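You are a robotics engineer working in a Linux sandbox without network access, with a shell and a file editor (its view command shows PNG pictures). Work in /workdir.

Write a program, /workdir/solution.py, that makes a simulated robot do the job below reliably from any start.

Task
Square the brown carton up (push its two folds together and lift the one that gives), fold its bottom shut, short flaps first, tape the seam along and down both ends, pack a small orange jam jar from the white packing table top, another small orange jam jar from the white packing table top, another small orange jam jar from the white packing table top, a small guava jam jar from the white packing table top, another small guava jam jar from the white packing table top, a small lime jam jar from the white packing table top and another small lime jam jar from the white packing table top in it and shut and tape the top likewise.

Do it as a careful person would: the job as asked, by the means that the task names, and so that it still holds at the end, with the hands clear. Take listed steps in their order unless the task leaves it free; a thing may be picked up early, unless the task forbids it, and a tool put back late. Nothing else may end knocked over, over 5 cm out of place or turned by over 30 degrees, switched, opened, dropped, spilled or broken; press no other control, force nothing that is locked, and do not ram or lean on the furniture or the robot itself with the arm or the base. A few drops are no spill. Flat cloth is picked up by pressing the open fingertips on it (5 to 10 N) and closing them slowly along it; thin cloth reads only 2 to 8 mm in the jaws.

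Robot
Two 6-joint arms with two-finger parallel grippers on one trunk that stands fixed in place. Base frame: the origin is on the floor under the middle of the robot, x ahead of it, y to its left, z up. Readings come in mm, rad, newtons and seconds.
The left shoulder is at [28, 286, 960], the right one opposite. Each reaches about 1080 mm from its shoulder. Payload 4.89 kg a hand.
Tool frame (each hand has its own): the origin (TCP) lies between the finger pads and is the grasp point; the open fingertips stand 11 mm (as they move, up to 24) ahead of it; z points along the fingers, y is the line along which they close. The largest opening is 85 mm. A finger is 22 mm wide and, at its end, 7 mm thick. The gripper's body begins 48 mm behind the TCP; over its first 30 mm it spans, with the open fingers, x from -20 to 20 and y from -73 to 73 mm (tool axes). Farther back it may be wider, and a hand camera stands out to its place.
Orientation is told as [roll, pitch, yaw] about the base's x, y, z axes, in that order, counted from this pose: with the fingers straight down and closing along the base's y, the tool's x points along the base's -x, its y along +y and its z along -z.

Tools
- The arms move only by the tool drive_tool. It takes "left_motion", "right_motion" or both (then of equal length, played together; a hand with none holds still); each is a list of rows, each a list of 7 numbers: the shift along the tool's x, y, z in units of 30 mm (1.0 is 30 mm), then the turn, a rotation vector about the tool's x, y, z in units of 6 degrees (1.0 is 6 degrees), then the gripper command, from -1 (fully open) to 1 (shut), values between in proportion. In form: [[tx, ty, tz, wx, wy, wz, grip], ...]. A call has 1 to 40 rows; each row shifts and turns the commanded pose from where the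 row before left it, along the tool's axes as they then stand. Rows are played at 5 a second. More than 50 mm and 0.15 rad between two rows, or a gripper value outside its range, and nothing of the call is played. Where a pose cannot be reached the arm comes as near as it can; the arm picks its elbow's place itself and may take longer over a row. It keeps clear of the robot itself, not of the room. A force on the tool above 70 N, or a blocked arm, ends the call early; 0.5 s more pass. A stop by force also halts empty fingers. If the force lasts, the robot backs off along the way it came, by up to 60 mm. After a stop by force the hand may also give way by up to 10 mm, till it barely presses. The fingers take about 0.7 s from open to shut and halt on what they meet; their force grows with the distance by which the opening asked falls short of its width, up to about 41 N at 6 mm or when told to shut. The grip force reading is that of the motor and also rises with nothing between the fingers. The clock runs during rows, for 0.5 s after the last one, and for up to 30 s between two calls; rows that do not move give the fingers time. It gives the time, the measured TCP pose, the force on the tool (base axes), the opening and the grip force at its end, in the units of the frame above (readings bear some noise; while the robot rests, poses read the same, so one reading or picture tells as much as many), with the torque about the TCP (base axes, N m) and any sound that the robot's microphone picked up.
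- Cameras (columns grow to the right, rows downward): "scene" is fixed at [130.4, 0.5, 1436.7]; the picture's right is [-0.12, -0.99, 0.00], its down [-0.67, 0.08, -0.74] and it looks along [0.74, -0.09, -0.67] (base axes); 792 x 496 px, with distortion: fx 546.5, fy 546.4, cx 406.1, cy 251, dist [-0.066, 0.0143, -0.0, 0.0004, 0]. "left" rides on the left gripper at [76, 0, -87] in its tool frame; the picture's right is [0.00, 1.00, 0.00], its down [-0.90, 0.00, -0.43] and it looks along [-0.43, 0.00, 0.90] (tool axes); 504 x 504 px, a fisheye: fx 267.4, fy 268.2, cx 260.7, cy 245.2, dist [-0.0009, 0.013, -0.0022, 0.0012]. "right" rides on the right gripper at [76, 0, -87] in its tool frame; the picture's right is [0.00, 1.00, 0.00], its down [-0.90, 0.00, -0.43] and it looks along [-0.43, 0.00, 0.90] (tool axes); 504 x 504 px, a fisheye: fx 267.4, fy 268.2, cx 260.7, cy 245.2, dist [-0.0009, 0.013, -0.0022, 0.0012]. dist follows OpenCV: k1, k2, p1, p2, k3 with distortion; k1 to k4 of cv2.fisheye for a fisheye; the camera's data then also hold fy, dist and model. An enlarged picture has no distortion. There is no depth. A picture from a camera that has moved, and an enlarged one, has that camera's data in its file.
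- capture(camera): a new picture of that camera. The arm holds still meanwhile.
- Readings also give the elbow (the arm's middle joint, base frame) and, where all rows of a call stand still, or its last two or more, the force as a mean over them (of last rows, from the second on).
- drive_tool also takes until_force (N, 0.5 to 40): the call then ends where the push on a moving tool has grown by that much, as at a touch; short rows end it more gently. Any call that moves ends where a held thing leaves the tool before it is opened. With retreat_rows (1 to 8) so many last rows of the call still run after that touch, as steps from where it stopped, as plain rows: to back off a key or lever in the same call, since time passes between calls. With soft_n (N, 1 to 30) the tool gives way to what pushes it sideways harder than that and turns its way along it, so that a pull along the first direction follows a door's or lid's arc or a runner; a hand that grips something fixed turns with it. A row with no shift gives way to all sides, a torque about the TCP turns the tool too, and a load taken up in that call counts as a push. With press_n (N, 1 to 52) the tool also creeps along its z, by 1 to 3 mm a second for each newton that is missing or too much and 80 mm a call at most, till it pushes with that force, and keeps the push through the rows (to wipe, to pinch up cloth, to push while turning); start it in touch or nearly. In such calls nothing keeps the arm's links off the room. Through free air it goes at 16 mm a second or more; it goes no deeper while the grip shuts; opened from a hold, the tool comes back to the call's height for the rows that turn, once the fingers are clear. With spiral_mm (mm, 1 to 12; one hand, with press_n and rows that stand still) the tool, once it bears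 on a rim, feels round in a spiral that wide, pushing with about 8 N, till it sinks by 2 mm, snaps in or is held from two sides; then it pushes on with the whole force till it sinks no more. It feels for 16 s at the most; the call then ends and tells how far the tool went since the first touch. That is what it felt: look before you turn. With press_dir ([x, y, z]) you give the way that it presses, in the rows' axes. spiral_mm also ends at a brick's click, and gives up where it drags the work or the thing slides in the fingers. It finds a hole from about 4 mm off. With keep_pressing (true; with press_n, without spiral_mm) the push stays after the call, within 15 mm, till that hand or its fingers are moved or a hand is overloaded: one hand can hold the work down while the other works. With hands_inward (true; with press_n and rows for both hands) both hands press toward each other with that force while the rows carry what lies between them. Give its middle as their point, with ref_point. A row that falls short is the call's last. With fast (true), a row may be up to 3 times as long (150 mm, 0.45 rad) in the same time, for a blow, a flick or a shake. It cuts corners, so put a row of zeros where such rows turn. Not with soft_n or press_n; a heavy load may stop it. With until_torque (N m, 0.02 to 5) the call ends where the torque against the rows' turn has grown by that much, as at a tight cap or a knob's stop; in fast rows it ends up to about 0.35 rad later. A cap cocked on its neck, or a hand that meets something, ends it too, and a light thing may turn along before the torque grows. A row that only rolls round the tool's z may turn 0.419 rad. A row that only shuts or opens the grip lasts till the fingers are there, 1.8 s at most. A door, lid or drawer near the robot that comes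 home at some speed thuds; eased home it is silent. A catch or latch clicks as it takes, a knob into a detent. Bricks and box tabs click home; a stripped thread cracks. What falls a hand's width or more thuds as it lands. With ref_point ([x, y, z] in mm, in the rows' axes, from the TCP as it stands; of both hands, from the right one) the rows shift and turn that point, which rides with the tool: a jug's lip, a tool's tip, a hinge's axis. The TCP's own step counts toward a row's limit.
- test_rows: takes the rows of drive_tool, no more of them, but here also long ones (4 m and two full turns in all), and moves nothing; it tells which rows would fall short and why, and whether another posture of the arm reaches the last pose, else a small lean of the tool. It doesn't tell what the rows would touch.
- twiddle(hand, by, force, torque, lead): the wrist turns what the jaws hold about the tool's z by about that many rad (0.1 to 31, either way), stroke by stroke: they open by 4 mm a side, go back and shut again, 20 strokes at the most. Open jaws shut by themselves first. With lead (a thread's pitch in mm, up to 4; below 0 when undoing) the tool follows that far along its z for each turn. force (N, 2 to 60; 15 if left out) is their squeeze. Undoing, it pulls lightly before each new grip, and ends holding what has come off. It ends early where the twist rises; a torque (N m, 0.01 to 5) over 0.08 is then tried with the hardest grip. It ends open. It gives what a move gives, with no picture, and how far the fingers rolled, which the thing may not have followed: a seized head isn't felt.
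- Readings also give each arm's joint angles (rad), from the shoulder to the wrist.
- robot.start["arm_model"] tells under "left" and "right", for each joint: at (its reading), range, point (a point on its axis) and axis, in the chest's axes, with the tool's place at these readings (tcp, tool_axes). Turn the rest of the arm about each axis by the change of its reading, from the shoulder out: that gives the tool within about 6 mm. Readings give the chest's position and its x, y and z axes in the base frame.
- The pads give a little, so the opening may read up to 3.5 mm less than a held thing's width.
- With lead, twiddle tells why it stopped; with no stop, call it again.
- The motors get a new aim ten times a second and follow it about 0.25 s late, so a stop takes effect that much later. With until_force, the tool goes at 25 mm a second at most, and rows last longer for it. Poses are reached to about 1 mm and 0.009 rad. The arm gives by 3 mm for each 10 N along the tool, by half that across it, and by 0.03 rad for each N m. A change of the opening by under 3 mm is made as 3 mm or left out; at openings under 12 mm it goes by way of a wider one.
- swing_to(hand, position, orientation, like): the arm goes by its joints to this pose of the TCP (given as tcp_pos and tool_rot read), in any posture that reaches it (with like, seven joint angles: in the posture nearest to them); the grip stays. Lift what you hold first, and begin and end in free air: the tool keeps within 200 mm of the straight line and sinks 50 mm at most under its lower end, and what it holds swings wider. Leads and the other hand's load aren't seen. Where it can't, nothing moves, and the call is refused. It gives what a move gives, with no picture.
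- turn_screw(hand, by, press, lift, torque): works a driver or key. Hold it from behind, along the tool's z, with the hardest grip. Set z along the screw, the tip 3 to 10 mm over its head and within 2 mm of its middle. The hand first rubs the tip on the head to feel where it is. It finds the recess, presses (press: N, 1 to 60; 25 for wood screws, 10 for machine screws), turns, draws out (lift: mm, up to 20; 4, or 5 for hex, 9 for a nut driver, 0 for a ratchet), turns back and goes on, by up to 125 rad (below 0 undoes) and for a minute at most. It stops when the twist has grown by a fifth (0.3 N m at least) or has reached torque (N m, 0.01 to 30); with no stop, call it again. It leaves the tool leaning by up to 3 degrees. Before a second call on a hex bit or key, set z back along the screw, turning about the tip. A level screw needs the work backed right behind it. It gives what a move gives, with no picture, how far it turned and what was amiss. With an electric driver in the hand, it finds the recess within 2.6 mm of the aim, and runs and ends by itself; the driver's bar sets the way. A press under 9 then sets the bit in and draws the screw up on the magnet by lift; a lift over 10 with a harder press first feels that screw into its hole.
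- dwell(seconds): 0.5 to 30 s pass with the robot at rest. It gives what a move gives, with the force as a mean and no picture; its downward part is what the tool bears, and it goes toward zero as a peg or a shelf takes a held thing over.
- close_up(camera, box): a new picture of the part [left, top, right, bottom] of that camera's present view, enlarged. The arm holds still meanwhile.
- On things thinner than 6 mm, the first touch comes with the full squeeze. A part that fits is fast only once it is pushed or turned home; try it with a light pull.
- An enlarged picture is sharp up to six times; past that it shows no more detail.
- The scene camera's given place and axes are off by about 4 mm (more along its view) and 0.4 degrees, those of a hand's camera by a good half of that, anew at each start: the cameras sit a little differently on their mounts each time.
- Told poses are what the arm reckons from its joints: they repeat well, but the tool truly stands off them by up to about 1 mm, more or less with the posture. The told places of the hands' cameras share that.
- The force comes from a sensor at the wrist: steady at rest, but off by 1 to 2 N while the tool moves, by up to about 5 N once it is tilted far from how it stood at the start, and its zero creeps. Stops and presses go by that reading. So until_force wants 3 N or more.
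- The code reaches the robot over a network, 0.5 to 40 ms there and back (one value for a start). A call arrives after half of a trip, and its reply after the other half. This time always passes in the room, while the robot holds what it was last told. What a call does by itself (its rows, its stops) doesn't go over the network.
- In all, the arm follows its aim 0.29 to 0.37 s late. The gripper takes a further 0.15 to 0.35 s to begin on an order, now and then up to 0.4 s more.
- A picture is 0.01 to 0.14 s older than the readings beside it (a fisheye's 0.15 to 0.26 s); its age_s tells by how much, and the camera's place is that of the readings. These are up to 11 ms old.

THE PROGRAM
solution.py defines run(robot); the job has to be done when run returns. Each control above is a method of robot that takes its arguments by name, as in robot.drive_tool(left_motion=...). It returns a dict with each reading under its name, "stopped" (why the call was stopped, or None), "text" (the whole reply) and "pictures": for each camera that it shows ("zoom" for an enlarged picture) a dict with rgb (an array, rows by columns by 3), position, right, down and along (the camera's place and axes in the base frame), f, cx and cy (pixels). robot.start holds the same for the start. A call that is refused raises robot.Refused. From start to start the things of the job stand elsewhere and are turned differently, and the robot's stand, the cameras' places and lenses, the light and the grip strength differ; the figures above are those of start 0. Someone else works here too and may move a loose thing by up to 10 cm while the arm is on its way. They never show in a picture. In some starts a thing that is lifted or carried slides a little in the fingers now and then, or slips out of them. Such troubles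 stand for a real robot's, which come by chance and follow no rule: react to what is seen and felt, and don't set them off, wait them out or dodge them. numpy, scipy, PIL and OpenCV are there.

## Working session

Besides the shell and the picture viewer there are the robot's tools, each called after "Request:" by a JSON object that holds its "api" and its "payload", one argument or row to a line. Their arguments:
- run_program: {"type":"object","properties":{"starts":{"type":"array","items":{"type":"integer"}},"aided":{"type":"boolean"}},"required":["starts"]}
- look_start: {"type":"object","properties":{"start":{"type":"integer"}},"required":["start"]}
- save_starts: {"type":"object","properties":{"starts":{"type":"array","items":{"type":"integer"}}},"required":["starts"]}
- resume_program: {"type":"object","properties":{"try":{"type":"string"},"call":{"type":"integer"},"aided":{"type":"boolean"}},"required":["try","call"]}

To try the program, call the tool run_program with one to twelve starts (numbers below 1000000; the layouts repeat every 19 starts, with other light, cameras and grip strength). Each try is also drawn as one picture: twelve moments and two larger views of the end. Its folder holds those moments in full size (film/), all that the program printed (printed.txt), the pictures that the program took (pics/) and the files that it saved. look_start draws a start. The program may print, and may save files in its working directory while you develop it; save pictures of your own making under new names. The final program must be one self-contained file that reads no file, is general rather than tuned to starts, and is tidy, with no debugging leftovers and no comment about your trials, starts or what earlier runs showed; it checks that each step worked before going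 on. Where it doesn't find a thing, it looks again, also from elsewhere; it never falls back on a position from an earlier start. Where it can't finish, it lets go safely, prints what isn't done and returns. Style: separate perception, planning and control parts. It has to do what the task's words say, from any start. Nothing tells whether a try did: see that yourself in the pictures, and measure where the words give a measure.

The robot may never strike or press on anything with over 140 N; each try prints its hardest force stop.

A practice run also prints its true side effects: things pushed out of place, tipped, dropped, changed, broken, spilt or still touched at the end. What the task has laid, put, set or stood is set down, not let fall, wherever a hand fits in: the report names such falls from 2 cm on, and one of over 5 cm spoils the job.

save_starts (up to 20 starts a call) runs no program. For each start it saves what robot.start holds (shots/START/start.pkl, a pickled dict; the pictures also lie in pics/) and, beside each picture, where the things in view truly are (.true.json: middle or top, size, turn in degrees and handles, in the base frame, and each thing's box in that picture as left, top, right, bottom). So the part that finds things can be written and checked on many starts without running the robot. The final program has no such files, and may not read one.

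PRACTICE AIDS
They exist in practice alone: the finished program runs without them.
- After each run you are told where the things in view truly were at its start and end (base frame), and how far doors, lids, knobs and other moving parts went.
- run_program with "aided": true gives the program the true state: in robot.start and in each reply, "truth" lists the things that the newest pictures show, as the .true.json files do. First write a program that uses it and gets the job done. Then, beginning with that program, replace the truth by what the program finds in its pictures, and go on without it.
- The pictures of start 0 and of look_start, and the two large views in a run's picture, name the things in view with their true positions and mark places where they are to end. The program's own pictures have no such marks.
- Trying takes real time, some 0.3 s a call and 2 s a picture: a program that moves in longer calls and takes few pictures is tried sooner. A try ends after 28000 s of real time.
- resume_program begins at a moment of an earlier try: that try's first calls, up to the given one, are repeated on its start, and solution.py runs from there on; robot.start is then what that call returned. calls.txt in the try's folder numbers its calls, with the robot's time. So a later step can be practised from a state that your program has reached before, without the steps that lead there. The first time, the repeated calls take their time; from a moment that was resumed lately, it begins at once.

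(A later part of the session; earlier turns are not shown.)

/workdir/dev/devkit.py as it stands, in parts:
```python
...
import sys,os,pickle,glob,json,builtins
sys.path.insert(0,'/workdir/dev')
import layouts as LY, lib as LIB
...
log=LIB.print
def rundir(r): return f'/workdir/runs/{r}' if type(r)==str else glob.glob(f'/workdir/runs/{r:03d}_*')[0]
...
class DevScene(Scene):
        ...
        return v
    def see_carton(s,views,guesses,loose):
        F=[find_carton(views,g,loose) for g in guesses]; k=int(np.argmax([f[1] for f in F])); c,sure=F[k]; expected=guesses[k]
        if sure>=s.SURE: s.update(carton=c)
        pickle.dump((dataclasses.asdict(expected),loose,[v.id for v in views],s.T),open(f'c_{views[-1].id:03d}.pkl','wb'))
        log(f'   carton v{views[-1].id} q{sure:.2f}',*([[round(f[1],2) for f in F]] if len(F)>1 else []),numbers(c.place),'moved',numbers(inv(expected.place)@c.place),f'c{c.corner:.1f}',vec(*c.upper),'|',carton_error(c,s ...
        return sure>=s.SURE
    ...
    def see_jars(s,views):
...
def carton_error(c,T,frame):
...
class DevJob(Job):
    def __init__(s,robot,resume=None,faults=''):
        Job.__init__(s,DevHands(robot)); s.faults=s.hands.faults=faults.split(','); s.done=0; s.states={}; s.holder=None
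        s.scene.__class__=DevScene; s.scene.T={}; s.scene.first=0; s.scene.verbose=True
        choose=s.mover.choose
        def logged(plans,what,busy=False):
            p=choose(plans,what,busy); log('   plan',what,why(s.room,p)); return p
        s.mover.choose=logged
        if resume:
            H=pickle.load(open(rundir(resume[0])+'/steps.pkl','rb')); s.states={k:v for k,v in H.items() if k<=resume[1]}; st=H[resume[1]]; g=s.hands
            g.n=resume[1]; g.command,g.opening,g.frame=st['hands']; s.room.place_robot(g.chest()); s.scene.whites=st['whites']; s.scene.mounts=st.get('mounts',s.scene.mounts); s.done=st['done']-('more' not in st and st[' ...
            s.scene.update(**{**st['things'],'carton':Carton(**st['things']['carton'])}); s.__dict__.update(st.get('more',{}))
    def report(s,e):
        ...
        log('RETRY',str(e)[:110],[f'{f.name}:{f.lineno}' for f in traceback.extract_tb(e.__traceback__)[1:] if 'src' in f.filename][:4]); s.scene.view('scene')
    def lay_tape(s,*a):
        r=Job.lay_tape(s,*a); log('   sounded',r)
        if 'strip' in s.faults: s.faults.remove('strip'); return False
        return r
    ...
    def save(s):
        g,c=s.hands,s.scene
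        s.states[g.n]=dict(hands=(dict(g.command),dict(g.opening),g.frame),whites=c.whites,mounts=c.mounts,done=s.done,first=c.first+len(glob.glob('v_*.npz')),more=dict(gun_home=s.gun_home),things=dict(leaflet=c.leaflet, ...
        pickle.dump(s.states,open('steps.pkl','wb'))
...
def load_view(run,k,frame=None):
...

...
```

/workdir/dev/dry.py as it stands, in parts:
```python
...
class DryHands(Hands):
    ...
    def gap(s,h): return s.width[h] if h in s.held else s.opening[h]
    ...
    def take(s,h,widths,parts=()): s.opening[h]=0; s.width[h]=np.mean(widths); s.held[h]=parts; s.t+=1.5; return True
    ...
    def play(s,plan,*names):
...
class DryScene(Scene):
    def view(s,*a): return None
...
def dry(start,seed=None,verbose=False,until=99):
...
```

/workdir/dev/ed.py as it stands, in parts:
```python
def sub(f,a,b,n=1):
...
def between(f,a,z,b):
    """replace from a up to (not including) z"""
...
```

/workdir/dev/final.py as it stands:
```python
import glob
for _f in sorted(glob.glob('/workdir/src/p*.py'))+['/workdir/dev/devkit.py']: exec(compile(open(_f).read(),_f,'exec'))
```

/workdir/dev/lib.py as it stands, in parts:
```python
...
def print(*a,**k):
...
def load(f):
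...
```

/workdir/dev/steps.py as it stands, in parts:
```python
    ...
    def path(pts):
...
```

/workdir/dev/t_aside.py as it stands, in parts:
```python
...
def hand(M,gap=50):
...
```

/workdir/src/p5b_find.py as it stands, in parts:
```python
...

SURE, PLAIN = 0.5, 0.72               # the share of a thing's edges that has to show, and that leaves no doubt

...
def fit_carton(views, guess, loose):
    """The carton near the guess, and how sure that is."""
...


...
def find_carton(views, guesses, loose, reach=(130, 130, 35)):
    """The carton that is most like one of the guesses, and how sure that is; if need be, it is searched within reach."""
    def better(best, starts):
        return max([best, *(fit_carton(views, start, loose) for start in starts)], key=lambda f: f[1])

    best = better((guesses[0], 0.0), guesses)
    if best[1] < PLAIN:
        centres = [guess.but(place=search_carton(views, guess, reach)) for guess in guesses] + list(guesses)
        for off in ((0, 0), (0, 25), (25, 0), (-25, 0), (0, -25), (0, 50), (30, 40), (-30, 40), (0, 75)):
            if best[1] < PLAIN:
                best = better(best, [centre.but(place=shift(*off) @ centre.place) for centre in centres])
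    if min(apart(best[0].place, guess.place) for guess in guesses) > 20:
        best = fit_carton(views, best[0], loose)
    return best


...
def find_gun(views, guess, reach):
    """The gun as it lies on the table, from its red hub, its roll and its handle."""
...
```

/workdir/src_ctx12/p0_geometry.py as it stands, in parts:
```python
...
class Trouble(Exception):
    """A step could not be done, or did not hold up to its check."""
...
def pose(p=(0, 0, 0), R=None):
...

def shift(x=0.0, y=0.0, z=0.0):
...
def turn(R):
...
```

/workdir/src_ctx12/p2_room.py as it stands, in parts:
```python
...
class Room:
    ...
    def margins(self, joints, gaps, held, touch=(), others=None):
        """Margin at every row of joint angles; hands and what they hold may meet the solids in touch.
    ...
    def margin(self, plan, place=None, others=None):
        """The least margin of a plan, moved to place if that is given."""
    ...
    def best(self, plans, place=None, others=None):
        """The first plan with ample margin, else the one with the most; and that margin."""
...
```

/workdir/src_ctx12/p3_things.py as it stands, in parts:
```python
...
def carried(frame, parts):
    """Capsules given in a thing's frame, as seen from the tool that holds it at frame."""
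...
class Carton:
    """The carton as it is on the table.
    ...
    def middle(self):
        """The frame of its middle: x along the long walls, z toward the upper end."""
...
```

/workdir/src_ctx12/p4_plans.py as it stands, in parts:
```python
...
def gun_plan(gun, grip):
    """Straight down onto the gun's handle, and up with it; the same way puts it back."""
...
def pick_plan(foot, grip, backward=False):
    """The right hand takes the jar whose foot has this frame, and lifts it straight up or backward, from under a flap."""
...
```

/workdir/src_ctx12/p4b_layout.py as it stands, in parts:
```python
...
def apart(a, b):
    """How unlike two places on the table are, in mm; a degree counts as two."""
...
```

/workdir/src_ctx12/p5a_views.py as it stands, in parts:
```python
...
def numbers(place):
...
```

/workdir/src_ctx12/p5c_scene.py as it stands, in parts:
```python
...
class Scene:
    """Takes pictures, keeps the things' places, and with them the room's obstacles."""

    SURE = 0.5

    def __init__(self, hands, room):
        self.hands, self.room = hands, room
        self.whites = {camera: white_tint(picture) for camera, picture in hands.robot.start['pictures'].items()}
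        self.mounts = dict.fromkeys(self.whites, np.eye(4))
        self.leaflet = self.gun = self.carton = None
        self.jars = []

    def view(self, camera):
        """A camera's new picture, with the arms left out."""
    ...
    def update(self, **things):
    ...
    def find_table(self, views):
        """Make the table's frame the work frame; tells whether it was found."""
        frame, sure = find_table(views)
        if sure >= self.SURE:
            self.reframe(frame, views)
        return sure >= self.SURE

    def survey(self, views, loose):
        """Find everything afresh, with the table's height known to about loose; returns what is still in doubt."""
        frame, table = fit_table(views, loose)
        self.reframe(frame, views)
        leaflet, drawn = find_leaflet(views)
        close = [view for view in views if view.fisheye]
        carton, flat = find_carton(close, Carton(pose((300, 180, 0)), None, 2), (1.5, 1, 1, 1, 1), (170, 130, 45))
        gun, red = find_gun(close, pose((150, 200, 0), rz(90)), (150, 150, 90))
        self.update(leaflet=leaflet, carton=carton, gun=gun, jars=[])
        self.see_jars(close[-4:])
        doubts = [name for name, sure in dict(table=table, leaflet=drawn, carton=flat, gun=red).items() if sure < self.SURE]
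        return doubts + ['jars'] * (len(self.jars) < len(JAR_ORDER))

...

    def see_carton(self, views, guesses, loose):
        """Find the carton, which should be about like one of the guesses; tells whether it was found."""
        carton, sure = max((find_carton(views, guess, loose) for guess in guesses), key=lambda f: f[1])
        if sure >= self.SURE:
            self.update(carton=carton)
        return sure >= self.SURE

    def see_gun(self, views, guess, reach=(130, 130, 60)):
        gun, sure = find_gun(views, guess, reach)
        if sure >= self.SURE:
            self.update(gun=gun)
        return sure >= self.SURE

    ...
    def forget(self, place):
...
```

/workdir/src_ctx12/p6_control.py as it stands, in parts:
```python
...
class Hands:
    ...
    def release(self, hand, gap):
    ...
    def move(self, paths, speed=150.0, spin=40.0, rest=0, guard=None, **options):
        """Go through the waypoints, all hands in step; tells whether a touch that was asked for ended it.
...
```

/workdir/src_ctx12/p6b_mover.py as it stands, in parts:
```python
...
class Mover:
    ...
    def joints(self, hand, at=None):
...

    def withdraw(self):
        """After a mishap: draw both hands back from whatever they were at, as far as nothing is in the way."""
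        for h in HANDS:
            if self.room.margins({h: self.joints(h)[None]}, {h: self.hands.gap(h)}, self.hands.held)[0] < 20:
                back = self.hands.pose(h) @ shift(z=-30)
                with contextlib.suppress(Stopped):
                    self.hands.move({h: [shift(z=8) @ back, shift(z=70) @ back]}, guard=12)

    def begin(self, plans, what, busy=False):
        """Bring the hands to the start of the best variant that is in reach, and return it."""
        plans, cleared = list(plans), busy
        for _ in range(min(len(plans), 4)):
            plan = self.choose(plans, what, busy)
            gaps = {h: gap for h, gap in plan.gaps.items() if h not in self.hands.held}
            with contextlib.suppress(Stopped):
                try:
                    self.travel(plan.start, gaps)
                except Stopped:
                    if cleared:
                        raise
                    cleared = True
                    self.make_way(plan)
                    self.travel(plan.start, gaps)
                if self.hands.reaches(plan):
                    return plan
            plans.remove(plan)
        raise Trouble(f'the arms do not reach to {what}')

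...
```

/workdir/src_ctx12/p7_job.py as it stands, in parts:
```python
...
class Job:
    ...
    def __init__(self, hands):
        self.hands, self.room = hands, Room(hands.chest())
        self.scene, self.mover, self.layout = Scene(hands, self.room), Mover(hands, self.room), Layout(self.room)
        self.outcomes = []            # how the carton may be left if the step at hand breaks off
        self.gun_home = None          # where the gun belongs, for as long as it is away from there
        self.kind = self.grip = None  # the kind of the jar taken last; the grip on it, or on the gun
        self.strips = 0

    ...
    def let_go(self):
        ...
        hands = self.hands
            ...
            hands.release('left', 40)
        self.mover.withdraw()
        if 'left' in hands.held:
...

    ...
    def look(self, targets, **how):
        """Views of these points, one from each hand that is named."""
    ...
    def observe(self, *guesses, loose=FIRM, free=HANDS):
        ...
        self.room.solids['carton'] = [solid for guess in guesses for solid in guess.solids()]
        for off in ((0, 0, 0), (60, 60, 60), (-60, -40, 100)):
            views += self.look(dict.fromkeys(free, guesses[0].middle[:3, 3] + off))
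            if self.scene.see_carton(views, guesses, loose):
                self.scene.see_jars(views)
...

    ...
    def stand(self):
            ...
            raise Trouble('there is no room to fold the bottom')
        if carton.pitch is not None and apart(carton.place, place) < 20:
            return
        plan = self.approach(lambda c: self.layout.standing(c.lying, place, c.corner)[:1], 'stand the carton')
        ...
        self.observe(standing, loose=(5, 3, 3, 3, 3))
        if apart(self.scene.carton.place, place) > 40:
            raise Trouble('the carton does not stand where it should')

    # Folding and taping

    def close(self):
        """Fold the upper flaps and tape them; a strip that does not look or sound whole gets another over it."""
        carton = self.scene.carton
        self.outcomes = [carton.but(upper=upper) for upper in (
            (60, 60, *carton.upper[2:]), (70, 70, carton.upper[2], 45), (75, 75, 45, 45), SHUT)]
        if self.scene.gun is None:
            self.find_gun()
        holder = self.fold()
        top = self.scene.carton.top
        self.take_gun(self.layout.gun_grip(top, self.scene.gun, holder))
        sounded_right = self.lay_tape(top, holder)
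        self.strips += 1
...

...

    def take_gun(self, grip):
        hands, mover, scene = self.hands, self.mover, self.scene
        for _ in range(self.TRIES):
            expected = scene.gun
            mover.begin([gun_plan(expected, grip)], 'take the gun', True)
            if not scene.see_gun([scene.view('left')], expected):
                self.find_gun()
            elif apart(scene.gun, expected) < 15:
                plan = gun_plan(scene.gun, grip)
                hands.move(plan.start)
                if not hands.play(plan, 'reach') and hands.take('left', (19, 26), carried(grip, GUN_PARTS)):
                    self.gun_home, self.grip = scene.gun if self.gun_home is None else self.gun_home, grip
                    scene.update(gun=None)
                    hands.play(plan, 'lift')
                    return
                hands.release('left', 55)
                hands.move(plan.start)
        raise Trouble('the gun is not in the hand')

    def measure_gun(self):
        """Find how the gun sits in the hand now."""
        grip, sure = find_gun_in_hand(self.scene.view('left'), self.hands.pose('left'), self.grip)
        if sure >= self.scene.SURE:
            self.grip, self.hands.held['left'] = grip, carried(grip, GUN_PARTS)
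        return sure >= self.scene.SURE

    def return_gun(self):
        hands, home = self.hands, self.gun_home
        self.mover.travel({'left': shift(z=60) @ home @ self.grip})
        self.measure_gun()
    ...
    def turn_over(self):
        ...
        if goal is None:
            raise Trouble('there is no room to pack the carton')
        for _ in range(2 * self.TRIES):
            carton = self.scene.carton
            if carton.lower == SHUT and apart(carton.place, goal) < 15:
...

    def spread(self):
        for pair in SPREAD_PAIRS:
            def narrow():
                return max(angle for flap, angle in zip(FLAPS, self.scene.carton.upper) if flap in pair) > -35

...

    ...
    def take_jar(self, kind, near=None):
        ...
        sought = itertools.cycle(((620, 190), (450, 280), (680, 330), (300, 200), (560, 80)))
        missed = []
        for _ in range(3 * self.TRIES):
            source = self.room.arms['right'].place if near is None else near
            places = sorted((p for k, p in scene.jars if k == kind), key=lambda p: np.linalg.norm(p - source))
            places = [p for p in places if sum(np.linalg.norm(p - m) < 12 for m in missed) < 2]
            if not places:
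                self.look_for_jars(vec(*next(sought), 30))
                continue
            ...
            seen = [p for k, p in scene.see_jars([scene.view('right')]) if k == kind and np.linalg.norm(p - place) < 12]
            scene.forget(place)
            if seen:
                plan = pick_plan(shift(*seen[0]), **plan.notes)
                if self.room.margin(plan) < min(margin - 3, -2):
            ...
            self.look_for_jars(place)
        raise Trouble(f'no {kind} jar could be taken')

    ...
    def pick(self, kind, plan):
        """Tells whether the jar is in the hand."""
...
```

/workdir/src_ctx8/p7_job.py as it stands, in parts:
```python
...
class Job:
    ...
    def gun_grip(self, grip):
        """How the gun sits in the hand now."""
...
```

```bash
cd /workdir && export OMP_NUM_THREADS=1 OPENBLAS_NUM_THREADS=1 && cat > /tmp/e.py <<'E'
import sys; sys.path.insert(0,'/workdir/dev')
from ed import *
sub('src/p5b_find.py','SURE, PLAIN = 0.5, 0.72               # the share of a thing\'s edges that has to show, and that leaves no doubt','SURE, CERTAIN = 0.5, 0.72             # the share of a thing\'s edges that has to show, and that leaves no doubt')
sub('src/p5b_find.py','best[1] < PLAIN','best[1] < CERTAIN',0)
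sub('src/p5c_scene.py','    SURE = 0.5\n\n','')
sub('src/p5c_scene.py','self.SURE','SURE',0)
sub('src/p7_job.py','self.scene.SURE','SURE',0)
sub('src/p5c_scene.py','find_carton(close, Carton(pose((300, 180, 0)), None, 2),','find_carton(close, [Carton(pose((300, 180, 0)), None, 2)],')
between('src/p5c_scene.py','    def see_carton(','    def see_gun(','''    def see_carton(self, views, guesses, loose, least):
        """Find the carton, which should be about like one of the guesses; tells whether it was found at least so surely."""
        carton, sure = find_carton(views, guesses, loose)
        if sure >= least:
            self.update(carton=carton)
        return sure >= least

''')
sub('src/p7_job.py','''        for off in ((0, 0, 0), (60, 60, 60), (-60, -40, 100)):
            views += self.look(dict.fromkeys(free, guesses[0].middle[:3, 3] + off))
            if self.scene.see_carton(views, guesses, loose):''','''        for off, least in (((0, 0, 0), CERTAIN), ((60, 60, 60), CERTAIN), ((-60, -40, 100), SURE)):
            views += self.look(dict.fromkeys(free, guesses[0].middle[:3, 3] + off))
            if self.scene.see_carton(views, guesses, loose, least):''')
sub('dev/devkit.py','s.SURE','SURE',0)
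sub('dev/devkit.py','''    def see_carton(s,views,guesses,loose):
        F=[find_carton(views,g,loose) for g in guesses]; k=int(np.argmax([f[1] for f in F])); c,sure=F[k]; expected=guesses[k]
        if sure>=SURE: s.update(carton=c)
        pickle.dump((dataclasses.asdict(expected),loose,[v.id for v in views],s.T),open(f'c_{views[-1].id:03d}.pkl','wb'))
        log(f'   carton v{views[-1].id} q{sure:.2f}',*([[round(f[1],2) for f in F]] if len(F)>1 else []),''','''    def see_carton(s,views,guesses,loose,least):
        c,sure=find_carton(views,guesses,loose); expected=guesses[0]
        if sure>=least: s.update(carton=c)
        pickle.dump((dataclasses.asdict(expected),loose,[v.id for v in views],s.T),open(f'c_{views[-1].id:03d}.pkl','wb'))
        log(f'   carton v{views[-1].id} q{sure:.2f}',''')
sub('dev/devkit.py','''s.T={}
        return sure>=SURE''','''s.T={}
        return sure>=least''')
sub('dev/dry.py','def see_carton(s,views,guesses,loose):','def see_carton(s,views,guesses,loose,least):')
E
python /tmp/e.py; cat > dev/t_refind.py <<'E'
import sys,time; sys.path.insert(0,'/workdir/dev')
from final import *
for a in sys.argv[1:]:
    d,k=a.split(':'); k=int(k); e,loose,ids,T=pickle.load(open(rundir(d)+f'/c_{k:03d}.pkl','rb')); V=[load_view(d,i) for i in ids]; e=Carton(**e)
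    G=[e]
    if loose[0]==8.0 and loose[1]==12 and e.pitch==0 and '054' in d and k>28: G=[e.but(upper=u) for u in (SHUT,(60,60,0,0),(70,70,0,45),(75,75,45,45),SHUT)][:4]
    t=time.time(); c,q=find_carton(V,G,loose); print(a,ids,f'q{q:.2f}',numbers(c.place),vec(*c.upper),carton_error(c,T,V[0].meta['frame']),f'{time.time()-t:.0f}s',flush=True)
E
(python dev/t_refind.py 054_start28:36 054_start28:41 054_start28:42 054_start28:43 054_start41:36 054_start35:36 051_start7:18 052_start0:18 050_start5:48 &  python dev/t_refind.py 054_start53:31 054_start53:33 054_start53:38 054_start53:42 054_start53:48 054_start53:50; wait) 2>&1 | cut -c1-200
```

```text
054_start28:36 [35, 36] q0.91 [421.1 143.8 111. ] [68.9 77.4 50.7 50.9] err [ 0.8  0.3 -0.4] max 1.1 bbf=51 fbf=51 lbf=87 rbf=87 4s
054_start53:31 [30, 31] q0.92 [461.3 132.9 108.7] [81.5 77.7 73.5 56.1] err [ 0.4 -0.2 -0.4] max 1.1 bbf=50 fbf=51 lbf=87 rbf=87 4s
054_start28:41 [41] q0.71 [416.7 177.2 116.2] [ 97.   97.  -13.1  54.7] err [ 8.6 -2.3 -0.4] max 33.1 bbf=53 0s
054_start28:42 [41, 42] q0.80 [415.1 176.5 116.3] [ 97.   97.  -18.   58.3] err [ 0.6 -0.9 -0.4] max 1.3 bbf=53 1s
054_start53:33 [33] q0.52 [475.7  95.4 109.5] [90. 90. 90. 90.] err [-39.7  -4.3  -0.4] max 42.0 bbf=88 2s
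054_start28:43 [43] q0.97 [416.7 176.9 116.7] [90.  90.  90.3 89.8] err [ 0.1 -2.  -0.4] max 3.0  0s
054_start41:36 [35, 36] q0.91 [457.3 101.6  93.1] [89.7 81.  51.9 52.2] err [-2.4 -3.1  0.3] max 12.3 bbf=51 fbf=51 lbf=87 rbf=87 3s
054_start35:36 [35, 36] q0.93 [311.  198.2 116. ] [74.6 81.7 51.7 51.3] err [-2.  -2.  -0.1] max 9.8 bbf=51 fbf=51 lbf=87 rbf=87 2s
051_start7:18 [17, 18] q0.91 [295.8 222.5 -28.3] [ 0.5 -0.3  0.6 -0.1] err [ 0.2 -0.5  0.8] max 1.3 bw=178 lw=2 1s
052_start0:18 [17, 18] q0.64 [308.4 162.5 -26.4] [-0.3  0.1 -0.6  1. ] err [-0.5 -1.9 -0.3] max 3.9 bw=178 lw=2 3s
054_start53:38 [37, 38] q0.82 [470.7 131.1 114.1] [89.9 90.2 83.1 92.2] err [ 0.8  0.2 -0.4] max 1.4 bbf=51 fbf=51 lbf=87 rbf=87 10s
050_start5:48 [47, 48] q0.71 [399.2 143.   70.3] [90.  90.  90.  89.6] err [ 0.3 -1.   1. ] max 3.7 bw=88 lw=92 3s
054_start53:42 [37, 38, 39, 40, 41, 42] q0.88 [471.2 131.5 113.8] [89.8 89.4 82.1 91.6] err [ 1.  -0.5 -0.4] max 1.8 bbf=51 fbf=51 lbf=87 rbf=87 27s
054_start53:48 [47, 48] q0.89 [484.5 132.3 120.6] [89.8 90.6 92.8 66.9] err [ 0.8 -0.8 -0.4] max 1.6 bbf=51 fbf=51 lbf=87 rbf=87 6s
054_start53:50 [47, 48, 49, 50] q0.93 [484.3 132.1 120.4] [74.3 73.9 51.1 51.9] err [ 0.8 -0.6 -0.4] max 1.4 bbf=51 fbf=51 lbf=87 rbf=87 12s
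```

```bash
cd /workdir && export OMP_NUM_THREADS=1 OPENBLAS_NUM_THREADS=1 && cat > /tmp/e.py <<'E'
import sys; sys.path.insert(0,'/workdir/dev')
from ed import *
J='src/p7_job.py'
sub('src/p5b_find.py','''        best = fit_carton(views, best[0], loose)
''','''        best = better(fit_carton(views, best[0], loose), [guess.but(place=best[0].place) for guess in guesses])
''')
between('src/p6b_mover.py','    def withdraw(','    def begin(','''    def withdraw(self, level):
        """After a mishap: draw both hands back from whatever they were at; above this level they go straight up."""
        for h in HANDS:
            if self.room.margins({h: self.joints(h)[None]}, {h: self.hands.gap(h)}, self.hands.held)[0] < 20:
                back = self.hands.pose(h) @ shift(z=-30 * (self.hands.pose(h)[2, 3] < level))
                with contextlib.suppress(Stopped):
                    self.hands.move({h: [shift(z=8) @ back, shift(z=85) @ back]}, guard=12)

''')
sub(J,'self.mover.withdraw()','self.mover.withdraw(self.scene.carton.top[2, 3])')
sub(J,'''        self.gun_home = None          # where the gun belongs''','''        self.site = None              # where the standing carton has room to be worked on
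        self.gun_home = None          # where the gun belongs''')
sub(J,'''        if apart(self.scene.carton.place, place) > 40:
            raise Trouble('the carton does not stand where it should')
''','''        if apart(self.scene.carton.place, place) > 40:
            raise Trouble('the carton does not stand where it should')

    def restore(self):
        """If the carton has been moved off its site, bring it back, as long as its upper flaps are still straight."""
        carton = self.scene.carton
        if apart(carton.place, self.site) > 40 and np.abs(carton.upper).max() < 20:
            self.turn_over() if carton.lower == SHUT else self.stand()
''')
sub(J,'''        if carton.pitch is not None and apart(carton.place, place) < 20:
''','''        self.site = place
        if carton.pitch is not None and apart(carton.place, place) < 20:
''')
sub(J,'''            raise Trouble('there is no room to pack the carton')
''','''            raise Trouble('there is no room to pack the carton')
        self.site = goal
''')
sub(J,'''        carton = self.scene.carton
        self.outcomes = [carton.but(upper=upper) for upper in (
            (60, 60, *carton.upper[2:]), (70, 70, carton.upper[2], 45), (75, 75, 45, 45), SHUT)]
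''','''        self.restore()
        carton = self.scene.carton
        self.outcomes = [carton.but(upper=upper) for upper in (
            (60, 60, *carton.upper[2:]), (70, 70, carton.upper[2], 50), (85, 85, 50, 50), SHUT)]
''')
sub(J,'''        top = self.scene.carton.top
        self.take_gun(self.layout.gun_grip(top, self.scene.gun, holder))
''','''        top, pressing = self.scene.carton.top, self.hands.aim('right')
        self.take_gun(self.layout.gun_grip(top, self.scene.gun, holder))
        if not np.allclose(self.hands.aim('right'), pressing):
            self.hands.move({'right': pressing}, speed=20)
''')
sub(J,'''    def spread(self):
''','''    def spread(self):
        self.restore()
''')
between(J,'    def take_gun(','    def measure_gun(','''    def take_gun(self, grip):
        scene = self.scene
        for _ in range(self.TRIES):
            expected = scene.gun
            self.mover.begin([gun_plan(expected, grip)], 'take the gun', True)
            try:
                if not scene.see_gun([scene.view('left')], expected):
                    self.find_gun()
                elif apart(scene.gun, expected) < 15 and self.lift_gun(grip):
                    return
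            except Dropped:
                self.hands.move({'left': shift(z=60) @ self.hands.aim('left')})
                self.find_gun()
        raise Trouble('the gun is not in the hand')

    def lift_gun(self, grip):
        """Tells whether it is in the hand."""
        hands, scene, plan = self.hands, self.scene, gun_plan(self.scene.gun, grip)
        hands.move(plan.start)
        if not hands.play(plan, 'reach') and hands.take('left', (19, 26), carried(grip, GUN_PARTS)):
            self.gun_home, self.grip = scene.gun if self.gun_home is None else self.gun_home, grip
            scene.update(gun=None)
            hands.play(plan, 'lift')
            return True
        hands.release('left', 55)
        hands.move(plan.start)
        return False

''')
sub(J,'''            places = [p for p in places if sum(np.linalg.norm(p - m) < 12 for m in missed) < 2]
''','''            places = [p for p in places if misses(p) < 2]
''')
sub(J,'''        missed = []
        for _ in range(3 * self.TRIES):
''','''        missed = []

        def misses(place):
            return sum(np.linalg.norm(place - other) < 12 for other in missed)

        for _ in range(3 * self.TRIES):
''')
sub(J,'''            scene.forget(place)
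            if seen:
''','''            seen += [place] * misses(place)           # a jar that leans shows from farther off only
            scene.forget(place)
            if seen:
''')
sub(J,'''        raise Trouble(f'no {kind} jar could be taken')''','''        self.kind, hands.lost['right'] = kind, missed[-1] if missed else vec(*next(sought), 0)
        raise Trouble(f'no standing {kind} jar could be taken')''')
E
python /tmp/e.py; sed -n '/def take_jar/,/def look_for_jars/p' src/p7_job.py; cat dev/dry.py | head -70 | cut -c1-260
```

```text
    def take_jar(self, kind, near=None):
        """Take a standing jar of this kind, the one nearest to near if that is given."""
        hands, mover, scene = self.hands, self.mover, self.scene
        sought = itertools.cycle(((620, 190), (450, 280), (680, 330), (300, 200), (560, 80)))
        missed = []

        def misses(place):
            return sum(np.linalg.norm(place - other) < 12 for other in missed)

        for _ in range(3 * self.TRIES):
            source = self.room.arms['right'].place if near is None else near
            places = sorted((p for k, p in scene.jars if k == kind), key=lambda p: np.linalg.norm(p - source))
            places = [p for p in places if misses(p) < 2]
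            if not places:
                self.look_for_jars(vec(*next(sought), 30))
                continue
            place, plan, margin = self.layout.easiest_pick(places if near is None else places[:1], [p for _, p in scene.jars],
                                                           heading(hands.aim('right') @ turn(DOWN)))
            if margin < mover.LEAST:
                raise Trouble('there is no room to take a jar')
            mover.begin([plan.until('start')], 'take a jar')
            seen = [p for k, p in scene.see_jars([scene.view('right')]) if k == kind and np.linalg.norm(p - place) < 12]
            seen += [place] * misses(place)           # a jar that leans shows from farther off only
            scene.forget(place)
            if seen:
                plan = pick_plan(shift(*seen[0]), **plan.notes)
                if self.room.margin(plan) < min(margin - 3, -2):
                    scene.update(jars=scene.jars + [(kind, seen[0])])
                    continue
                if self.pick(kind, plan):
                    return
            missed.append(place)
            self.look_for_jars(place)
        self.kind, hands.lost['right'] = kind, missed[-1] if missed else vec(*next(sought), 0)
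        raise Trouble(f'no standing {kind} jar could be taken')

    def look_for_jars(self, target):
"""kinematic dry run of the job with perfect perception: dry.py [-v] [-nSEED] starts.."""
import sys,time,traceback; sys.path.insert(0,'/workdir/dev')
import final
from final import *
P=builtins.print
FIND=Route.find
class FakeRobot:
    class Refused(Exception): pass
    def __init__(s,start): s.start=pickle.load(open(f'/workdir/shots/{start}/start.pkl','rb'))
class DryHands(Hands):
    def __init__(s,robot):
        s.command=None; Hands.__init__(s,robot); s.gaps=dict.fromkeys(HANDS,85.0); s.t=0; s.worst={}; s.label=''; s.width={'left':4,'right':40}
    def measured(s,h): return s.command[h] if s.command else Hands.measured(s,h)
    def gap(s,h): return s.width[h] if h in s.held else s.opening[h]
    def force(s,h): return np.zeros(3)
    def grip(s,gaps,rows=1): s.opening.update(gaps); s.t+=1.5
    def take(s,h,widths,parts=()): s.opening[h]=0; s.width[h]=np.mean(widths); s.held[h]=parts; s.t+=1.5; return True
    def reaches(s,plan): return True
    def drive(s,poses,**o):
        R=s.room; J={h:R.arms[h].joints(np.array(p))[0] for h,p in poses.items()}
        others={h:(R.arms[h].joints([s.aim(h)])[0][0],s.gap(h)) for h in HANDS}
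        m=R.without(*R.solids).margins(J,{h:s.gap(h) for h in HANDS},s.held,('hand',),others).min()
        s.worst[s.label]=min(m,s.worst.get(s.label,99))
        for h,p in poses.items(): s.command[h]=s.frame@p[-1]
        s.t+=len(p)/5+.6; s.heard+=' rip rip snap'
        return False
    def play(s,plan,*names):
        Hands.play(s,plan,*names); return 'touch' in names
class DryScene(Scene):
    def view(s,*a): return None
    def see_carton(s,views,guesses,loose,least):
        g=guesses[0]
        if s.noise is not None and apart(g.place,s.last)>1: g=g.but(place=g.place@pose((*s.noise.normal(size=2)*2.5,0),rz(s.noise.normal()*1.2)))
        s.last=g.place; s.update(carton=g); return True
    def carton_stayed(s,v): return True
    def see_gun(s,v,guess,*a): s.update(gun=guess); return True
    def see_jars(s,v): return list(s.jars)
    def shows_jar(s,*a): return True
class DryJob(Job):
    def __init__(s,start,seed=None,verbose=False):
        Job.__init__(s,DryHands(FakeRobot(start))); s.scene.__class__=DryScene; s.number=start; s.hands.room=s.room; s.verbose=verbose; s.tight=[]
        s.scene.noise=None if seed is None else np.random.default_rng(seed+start); s.scene.last=np.eye(4); s.retries=[]
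        choose=s.mover.choose
        def logged(plans,what,*a,**k):
            p=choose(plans,what,*a,**k); s.hands.label=what; m=s.room.margin(p,others=s.mover.others()); w=why(s.room,p)
            if float(w.split()[-1])>m+1.5: (h,)=p.gaps; w='other '+pair_why(s.room,p,s.mover.joints(OTHER[h]))
            if verbose: P('   ',what,f'{m:.0f}',w,flush=True)
            if m<3: s.tight.append(f'{what}: {m:.0f} {w}')
            return p
        s.mover.choose=logged
        find=FIND
        def routed(R,seed=0):
            t=time.process_time(); r=find(R,seed); t=time.process_time()-t
            if verbose and (r is None or t>1 or R.at_ends.min()<-25): P('      route',r is not None and len(r),f'{t:.1f}s ends',R.at_ends,[a.sign for a in R.arms],*R.ends.reshape(-1,6),flush=True)
            return r
        Route.find=routed
    def survey(s):
        F,room,gun,flat,jars=truth_room(s.number); s.scene.reframe(F); c=[t for t in LY.things(s.number) if t['name']=='carton leaflet']; c=apply(inv(F),c[0]['centre']) if c else vec(430,450,0)
        s.hands.move({h: shift(z=max(350 - s.hands.aim(h)[2, 3], 0)) @ s.hands.aim(h) for h in HANDS})
        s.scene.update(leaflet=room.leaflet,gun=gun,carton=Carton(flat,None,2),jars=jars)
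        for left, right, roll in (((260, 180), (620, 190), 120), ((150, 200), (500, 200), -240)): s.mover.look({'left': vec(*left, 0), 'right': vec(*right, 30)}, roll)
        s.hands.play(s.mover.begin([p for h in HANDS for p in feel_plans(h,grid((50,120,200,280),range(60,701,40),0)[:,[1,0,2]])], 'feel the table'))
    def report(s,e): s.retries.append(str(e)); P('RETRY',e,[f'{f.name}:{f.lineno}' for f in traceback.extract_tb(e.__traceback__)[1:] if 'src' in f.filename]); raise e
    def press_roller(s,top,stroke,free): s.hands.play(tape_plan(top,s.grip),stroke); return np.eye(4)
    def look(s,targets,**how):
        v=Job.look(s,targets,**how)
        if 'sources' in how: s.ends=getattr(s,'ends',[])+[round(float(unit(apply(s.hands.aim(h),CAMERA_AT)-t)@unit((how['sources'][h]-t)*(1,1,0))),2) for h,t in targets.items()]
        return v
    def measure_gun(s): return True
    def measure_jar(s): pass
```

```bash
cd /workdir && export OMP_NUM_THREADS=1 OPENBLAS_NUM_THREADS=1 && cat > /tmp/e.py <<'E'
import sys; sys.path.insert(0,'/workdir/dev')
from ed import *
J='src/p7_job.py'
between(J,"            seen = [p for k, p in scene.see_jars([scene.view('right')])","                if self.pick(kind, plan):",'''            seen = [jar for jar in scene.see_jars([scene.view('right')]) if np.linalg.norm(jar[1] - place) < 12]
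            seen += [(kind, place)] * misses(place)           # a jar that leans shows from farther off only
            scene.forget(place)
            if seen and seen[0][0] == kind:
                plan = pick_plan(shift(*seen[0][1]), **plan.notes)
                if self.room.margin(plan) < min(margin - 3, -2):
                    scene.update(jars=scene.jars + seen[:1])
                    continue
''')
sub(J,'''            self.turn_over() if carton.lower == SHUT else self.stand()
''','''            bring = self.turn_over if carton.lower == SHUT else self.stand
            bring()
''')
sub('dev/devkit.py',"s.__dict__.update(st.get('more',{}))","s.site=s.scene.carton.place; s.__dict__.update(st.get('more',{}))")
sub('dev/devkit.py',"more=dict(gun_home=s.gun_home)","more=dict(gun_home=s.gun_home,site=s.site)")
sub('dev/devkit.py','''    def lay_tape(s,*a):
''','''    def misplace(s,fault,name,step):
        if fault not in s.faults: return step(s)
        s.faults.remove(fault); real=getattr(s.layout,name); got=[]
        def off(*a): p,m=real(*a); got.append(p); return shift(-45,15)@p@turn(rz(8)),m
        setattr(s.layout,name,off)
        try: step(s)
        finally: setattr(s.layout,name,real)
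        s.site=got[0]; log('FAULT',fault)
    def stand(s): s.misplace('site','bottom_place',Job.stand)
    def turn_over(s): s.misplace('site2','top_place',Job.turn_over)
    def lay_tape(s,*a):
        if 'hold' in s.faults: s.faults.remove('hold'); log('FAULT hold'); raise Trouble('injected')
''')
E
python /tmp/e.py; ./dr "0 13" "9 16" 2>&1 | tail -12 | cut -c1-250; F=gun,hold,lie,site,site2 ./go 99
```

```text
0: (340,108,85) (340,108,85) DONE robot 685s cpu 28s ends [0.49, 0.48, 0.3, 0.48] 
13: (267,233,108) (268,245,127) DONE robot 613s cpu 42s 2:14s 4:17s ends [0.41, 0.3, 0.48, 0.3] 
9: (400,138,105) (340,138,105) DONE robot 623s cpu 37s 2:20s ends [0.48, 0.48, 0.48, 0.48] | tight ['carry the carton: 3 l self 3'] 
16: (280,266,110) (280,269,126) DONE robot 626s cpu 51s 2:19s 4:21s ends [0.49, 0.3, 0.48, 0.3] | tight ['take the gun: 0 l carton 0'] 
```

Request:
{"api": "run_program", "payload": {
  "starts": [38,42,51,55],
  "aided": true
}}

```text
start 38: the program ran to its end; ended at 313 s after 149 calls; force stops 0; side effects: parcel back bottom is still touched; picture: runs/055_start38/film.png
truly, at the start (base frame, mm): brown carton middle [684.0, 128.0, 742.0], turned -40.0 degrees; small orange jam jar middle [928.0, -201.0, 766.0], turned -45.0 degrees; brown carton inside top [660.0, 100.0, 813.0], turned -40.0 degrees; small orange jam jar middle [832.0, -143.0, 766.0], turned -57.0 degrees; small orange jam jar middle [889.0, -78.0, 766.0], turned -40.0 degrees; small guava jam jar middle [978.0, -139.0, 766.0], turned -61.0 degrees; small guava jam jar middle [930.0, -31.0, 766.0], turned -41.0 degrees; small lime jam jar middle [1035.0, -64.0, 766.0], turned -23.0 degrees; small lime jam jar middle [1004.0, 11.0, 766.0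], turned -51.0 degrees; red tape gun middle [563.0, 305.0, 769.0], turned 50.0 degrees; brown carton left bottom flap middle [609.0, 93.0, 748.0], turned to 0.0 degrees (shut 90.0, open 0.0); brown carton left wall middle [657.0, 151.0, 748.0], turned to 2.0 degrees (shut 90.0, open 0.0); brown carton left top flap middle [705.0, 208.0, 748.0], turned to 0.0 degrees (shut 90.0, open 0.0); brown carton front bottom flap middle [634.0, 68.0, 742.0], turned to 0.0 degrees (shut 90.0, open 0.0); brown carton front top flap middle [734.0, 189.0, 742.0], turned to 0.0 degrees (shut 90.0, open 0.0); ice pop mould middle [1074.0, -226.0, 942.0], turned -41.0 degrees
truly, at the end (base frame, mm): brown carton middle [733.0, 22.0, 854.0], turned 52.0 degrees; small orange jam jar middle [928.0, -201.0, 766.0], turned -45.0 degrees; brown carton inside top [677.0, 66.0, 891.0], turned 52.0 degrees; small orange jam jar middle [832.0, -143.0, 766.0], turned -57.0 degrees; small orange jam jar middle [889.0, -78.0, 766.0], turned -40.0 degrees; small guava jam jar middle [978.0, -139.0, 766.0], turned -61.0 degrees; small guava jam jar middle [930.0, -31.0, 766.0], turned -41.0 degrees; small lime jam jar middle [1035.0, -64.0, 766.0], turned -23.0 degrees; small lime jam jar middle [1004.0, 11.0, 766.0], turned -51.0 degrees; brown carton back bottom flap middle [649.0, 89.0, 897.0], turned to 90.3 degrees (shut 90.0, open 0.0); brown carton back wall middle [621.0, 111.0, 854.0], turned to 90.3 degrees (shut 90.0, open 0.0); brown carton left bottom flap middle [633.0, 11.0, 893.0], turned to 90.0 degrees (shut 90.0, open 0.0); brown carton right bottom flap middle [721.0, 122.0, 893.0], turned to 90.0 degrees (shut 90.0, open 0.0); brown carton front bottom flap middle [734.0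, 21.0, 933.0], turned to -1.3 degrees (shut 90.0, open 0.0); brown carton left wall middle [610.0, -17.0, 854.0], turned to 89.7 degrees (shut 90.0, open 0.0); brown carton back top flap middle [622.0, 110.0, 775.0], turned to 2.5 degrees (shut 90.0, open 0.0)
truly, parts that move: brown carton left bottom flap turns from 90 (shut) to 0 (open) degrees: 0 at the start, -3 to 104.3 on the way, 90 at the end; brown carton left wall turns from 90 (shut) to 0 (open) degrees: 2 at the start, 2 to 135 on the way, 89.7 at the end; brown carton left top flap turns from 90 (shut) to 0 (open) degrees: 0 at the start, 0 to 0 on the way, 0 at the end; brown carton front bottom flap turns from 90 (shut) to 0 (open) degrees: 0 at the start, -2.8 to 0 on the way, -1.3 at the end; brown carton front top flap turns from 90 (shut) to 0 (open) degrees: 0 at the start, 0 to 0.2 on the way, 0.2 at the end; brown carton right bottom flap turns from 90 (shut) to 0 (open) degrees: -0 at the start, -0.1 to 103.3 on the way, 90 at the end; brown carton back bottom flap turns from 90 (shut) to 0 (open) degrees: 0 at the start, 0 to 91.2 on the way, 90.3 at the end; brown carton back wall turns from 90 (shut) to 0 (open) degrees: 178 at the start, 45 to 178 on the way, 90.3 at the end

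start 42: the program ran to its end; ended at 394 s after 176 calls; force stops 0; side effects: parcel back bottom is still touched; picture: runs/055_start42/film.png
truly, at the start (base frame, mm): brown carton middle [582.0, 84.0, 742.0], turned -52.0 degrees; small orange jam jar middle [824.0, -186.0, 766.0], turned -58.0 degrees; brown carton inside top [553.0, 61.0, 813.0], turned -52.0 degrees; small orange jam jar middle [741.0, -134.0, 766.0], turned -46.0 degrees; small orange jam jar middle [813.0, -80.0, 766.0], turned -45.0 degrees; small guava jam jar middle [902.0, -135.0, 766.0], turned -66.0 degrees; small guava jam jar middle [843.0, -13.0, 766.0], turned -56.0 degrees; small lime jam jar middle [841.0, 101.0, 766.0], turned -45.0 degrees; small lime jam jar middle [989.0, -58.0, 766.0], turned -52.0 degrees; brown carton left top flap middle [619.0, 158.0, 748.0], turned to 0.0 degrees (shut 90.0, open 0.0); red tape gun middle [488.0, 293.0, 769.0], turned 49.0 degrees; brown carton front top flap middle [644.0, 133.0, 742.0], turned to 0.0 degrees (shut 90.0, open 0.0); brown carton left wall middle [560.0, 112.0, 748.0], turned to 2.0 degrees (shut 90.0, open 0.0); brown carton back bottom flap middle [606.0, -74.0, 751.0], turned to 0.0 degrees (shut 90.0, open 0.0); carton leaflet middle [939.0, 209.0, 873.0], turned -45.0 degrees; brown carton left bottom flap middle [501.0, 66.0, 748.0], turned to 0.0 degrees (shut 90.0, open 0.0)
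truly, at the end (base frame, mm): brown carton middle [717.0, -13.0, 854.0], turned 61.0 degrees; small orange jam jar middle [824.0, -186.0, 766.0], turned -58.0 degrees; brown carton inside top [654.0, 21.0, 891.0], turned 61.0 degrees; small orange jam jar middle [741.0, -134.0, 766.0], turned -46.0 degrees; small orange jam jar middle [813.0, -80.0, 766.0], turned -45.0 degrees; small guava jam jar middle [902.0, -135.0, 766.0], turned -66.0 degrees; small guava jam jar middle [843.0, -13.0, 766.0], turned -56.0 degrees; small lime jam jar middle [841.0, 101.0, 766.0], turned -45.0 degrees; small lime jam jar middle [989.0, -58.0, 766.0], turned -52.0 degrees; brown carton back bottom flap middle [623.0, 40.0, 897.0], turned to 90.3 degrees (shut 90.0, open 0.0); brown carton back wall middle [592.0, 57.0, 854.0], turned to 90.6 degrees (shut 90.0, open 0.0); brown carton left bottom flap middle [621.0, -41.0, 893.0], turned to 90.0 degrees (shut 90.0, open 0.0); brown carton front bottom flap middle [693.0, 0.0, 920.0], turned to 49.8 degrees (shut 90.0, open 0.0); brown carton right bottom flap middle [688.0, 85.0, 893.0], turned to 90.0 degrees (shut 90.0, open 0.0); brown carton left wall middle [603.0, -72.0, 854.0], turned to 89.4 degrees (shut 90.0, open 0.0); brown carton right wall middle [705.0, 116.0, 854.0], turned to 89.4 degrees (shut 90.0, open 0.0)
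truly, parts that move: brown carton left top flap turns from 90 (shut) to 0 (open) degrees: 0 at the start, 0 to 0 on the way, 0 at the end; brown carton front top flap turns from 90 (shut) to 0 (open) degrees: 0 at the start, 0 to 0.2 on the way, 0.2 at the end; brown carton left wall turns from 90 (shut) to 0 (open) degrees: 2 at the start, 2 to 135 on the way, 89.4 at the end; brown carton back bottom flap turns from 90 (shut) to 0 (open) degrees: 0 at the start, 0 to 91.1 on the way, 90.3 at the end; brown carton left bottom flap turns from 90 (shut) to 0 (open) degrees: 0 at the start, -2.7 to 99.9 on the way, 90 at the end; brown carton back top flap turns from 90 (shut) to 0 (open) degrees: 0 at the start, 0 to 0 on the way, 0 at the end; brown carton right bottom flap turns from 90 (shut) to 0 (open) degrees: -0 at the start, -0 to 103.6 on the way, 90 at the end; brown carton back wall turns from 90 (shut) to 0 (open) degrees: 178 at the start, 45 to 178 on the way, 90.6 at the end

start 51: the program ran to its end; ended at 721 s after 350 calls; force stops 0; side effects: none; picture: runs/055_start51/film.png
truly, at the start (base frame, mm): brown carton middle [390.0, -285.0, 742.0], turned -90.0 degrees; small orange jam jar middle [278.0, -593.0, 766.0], turned -101.0 degrees; brown carton inside top [353.0, -285.0, 813.0], turned -90.0 degrees; small orange jam jar middle [317.0, -668.0, 766.0], turned -90.0 degrees; small orange jam jar middle [356.0, -593.0, 766.0], turned -79.0 degrees; small guava jam jar middle [395.0, -668.0, 766.0], turned -101.0 degrees; small guava jam jar middle [434.0, -593.0, 766.0], turned -90.0 degrees; small lime jam jar middle [512.0, -593.0, 766.0], turned -101.0 degrees; small lime jam jar middle [473.0, -668.0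, 766.0], turned -79.0 degrees; red tape gun middle [414.0, -83.0, 769.0], turned 5.0 degrees; brown carton left top flap middle [465.0, -250.0, 748.0], turned to 0.0 degrees (shut 90.0, open 0.0); brown carton left wall middle [390.0, -250.0, 748.0], turned to 2.0 degrees (shut 90.0, open 0.0); brown carton back bottom flap middle [311.0, -425.0, 751.0], turned to 0.0 degrees (shut 90.0, open 0.0); brown carton back wall middle [390.0, -425.0, 751.0], turned to 178.0 degrees (shut 90.0, open 0.0); brown carton right bottom flap middle [315.0, -460.0, 744.0], turned to -0.0 degrees (shut 90.0, open 0.0); brown carton right wall middle [390.0, -460.0, 744.0], turned to 2.0 degrees (shut 90.0, open 0.0)
truly, at the end (base frame, mm): brown carton middle [539.0, -422.0, 854.0], turned 42.0 degrees; small orange jam jar middle [278.0, -593.0, 766.0], turned -101.0 degrees; brown carton inside top [491.0, -369.0, 891.0], turned 42.0 degrees; small orange jam jar middle [317.0, -668.0, 766.0], turned -90.0 degrees; small orange jam jar middle [356.0, -593.0, 766.0], turned -79.0 degrees; small guava jam jar middle [395.0, -668.0, 766.0], turned -101.0 degrees; small guava jam jar middle [434.0, -593.0, 766.0], turned -90.0 degrees; small lime jam jar middle [512.0, -593.0, 766.0], turned -101.0 degrees; small lime jam jar middle [473.0, -668.0, 766.0], turned -79.0 degrees; brown carton left bottom flap middle [438.0, -418.0, 911.0], turned to 59.9 degrees (shut 90.0, open 0.0); brown carton right bottom flap middle [546.0, -318.0, 893.0], turned to 90.2 degrees (shut 90.0, open 0.0); brown carton back bottom flap middle [443.0, -305.0, 932.0], turned to -13.0 degrees (shut 90.0, open 0.0); brown carton front bottom flap middle [545.0, -428.0, 932.0], turned to -13.2 degrees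 (shut 90.0, open 0.0); ice pop mould middle [400.0, -819.0, 942.0], turned -86.0 degrees; brown carton left wall middle [414.0, -438.0, 854.0], turned to 87.2 degrees (shut 90.0, open 0.0); brown carton right wall middle [573.0, -295.0, 854.0], turned to 87.2 degrees (shut 90.0, open 0.0)
truly, parts that move: brown carton left top flap turns from 90 (shut) to 0 (open) degrees: 0 at the start, 0 to 0 on the way, -0 at the end; brown carton left wall turns from 90 (shut) to 0 (open) degrees: 2 at the start, 2 to 135 on the way, 87.2 at the end; brown carton back bottom flap turns from 90 (shut) to 0 (open) degrees: 0 at the start, -51 to 52.1 on the way, -13 at the end; brown carton back wall turns from 90 (shut) to 0 (open) degrees: 178 at the start, 45 to 178 on the way, 92.8 at the end; brown carton right bottom flap turns from 90 (shut) to 0 (open) degrees: -0 at the start, -0 to 151.2 on the way, 90.2 at the end; brown carton right wall turns from 90 (shut) to 0 (open) degrees: 2 at the start, 2 to 135 on the way, 87.2 at the end; brown carton back top flap turns from 90 (shut) to 0 (open) degrees: 0 at the start, -1.3 to 6.4 on the way, 6.4 at the end; brown carton right top flap turns from 90 (shut) to 0 (open) degrees: -0 at the start, -0 to 1.4 on the way, 1.4 at the end

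start 55: the program ran to its end; ended at 354 s after 161 calls; force stops 0; side effects: parcel back bottom is still touched; picture: runs/055_start55/film.png
truly, at the start (base frame, mm): small orange jam jar middle [827.0, -56.0, 766.0], turned -46.0 degrees; brown carton inside top [641.0, 170.0, 813.0], turned -47.0 degrees; small orange jam jar middle [881.0, -162.0, 766.0], turned -43.0 degrees; small orange jam jar middle [789.0, -121.0, 766.0], turned -52.0 degrees; small guava jam jar middle [957.0, -98.0, 766.0], turned -55.0 degrees; small guava jam jar middle [876.0, -10.0, 766.0], turned -70.0 degrees; small lime jam jar middle [960.0, 54.0, 766.0], turned -58.0 degrees; small lime jam jar middle [1025.0, 9.0, 766.0], turned -59.0 degrees; red tape gun middle [528.0, 340.0, 769.0], turned 50.0 degrees; brown carton left wall middle [644.0, 221.0, 748.0], turned to 2.0 degrees (shut 90.0, open 0.0); brown carton left bottom flap middle [589.0, 170.0, 748.0], turned to 0.0 degrees (shut 90.0, open 0.0); brown carton left top flap middle [699.0, 272.0, 748.0], turned to 0.0 degrees (shut 90.0, open 0.0); brown carton front bottom flap middle [610.0, 142.0, 742.0], turned to 0.0 degrees (shut 90.0, open 0.0); brown carton front top flap middle [726.0, 249.0, 742.0], turned to 0.0 degrees (shut 90.0, open 0.0); brown carton back wall middle [763.0, 93.0, 751.0], turned to 178.0 degrees (shut 90.0, open 0.0); brown carton back bottom flap middle [705.0, 39.0, 751.0], turned to 0.0 degrees (shut 90.0, open 0.0)
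truly, at the end (base frame, mm): brown carton middle [728.0, 20.0, 854.0], turned 52.0 degrees; small orange jam jar middle [827.0, -56.0, 766.0], turned -46.0 degrees; brown carton inside top [672.0, 65.0, 891.0], turned 52.0 degrees; small orange jam jar middle [881.0, -162.0, 766.0], turned -43.0 degrees; small orange jam jar middle [789.0, -121.0, 766.0], turned -52.0 degrees; small guava jam jar middle [957.0, -98.0, 766.0], turned -55.0 degrees; small guava jam jar middle [876.0, -10.0, 766.0], turned -70.0 degrees; small lime jam jar middle [960.0, 54.0, 766.0], turned -58.0 degrees; small lime jam jar middle [1025.0, 9.0, 766.0], turned -59.0 degrees; brown carton back bottom flap middle [644.0, 88.0, 897.0], turned to 90.3 degrees (shut 90.0, open 0.0); brown carton back wall middle [616.0, 110.0, 854.0], turned to 90.3 degrees (shut 90.0, open 0.0); brown carton left bottom flap middle [628.0, 9.0, 893.0], turned to 90.0 degrees (shut 90.0, open 0.0); brown carton right bottom flap middle [716.0, 121.0, 893.0], turned to 90.0 degrees (shut 90.0, open 0.0); brown carton front bottom flap middle [729.0, 20.0, 933.0], turned to -1.4 degrees (shut 90.0, open 0.0); brown carton left wall middle [606.0, -19.0, 854.0], turned to 89.7 degrees (shut 90.0, open 0.0); brown carton right wall middle [738.0, 149.0, 854.0], turned to 89.7 degrees (shut 90.0, open 0.0)
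truly, parts that move: brown carton left wall turns from 90 (shut) to 0 (open) degrees: 2 at the start, 2 to 135 on the way, 89.7 at the end; brown carton left bottom flap turns from 90 (shut) to 0 (open) degrees: 0 at the start, -3 to 104.9 on the way, 90 at the end; brown carton left top flap turns from 90 (shut) to 0 (open) degrees: 0 at the start, 0 to 0 on the way, 0 at the end; brown carton front bottom flap turns from 90 (shut) to 0 (open) degrees: 0 at the start, -3 to 0.1 on the way, -1.4 at the end; brown carton front top flap turns from 90 (shut) to 0 (open) degrees: 0 at the start, 0 to 0 on the way, -0 at the end; brown carton back wall turns from 90 (shut) to 0 (open) degrees: 178 at the start, 45 to 178 on the way, 90.3 at the end; brown carton back bottom flap turns from 90 (shut) to 0 (open) degrees: 0 at the start, 0 to 91.3 on the way, 90.3 at the end; brown carton right bottom flap turns from 90 (shut) to 0 (open) degrees: -0 at the start, -0 to 103.6 on the way, 90 at the end
```

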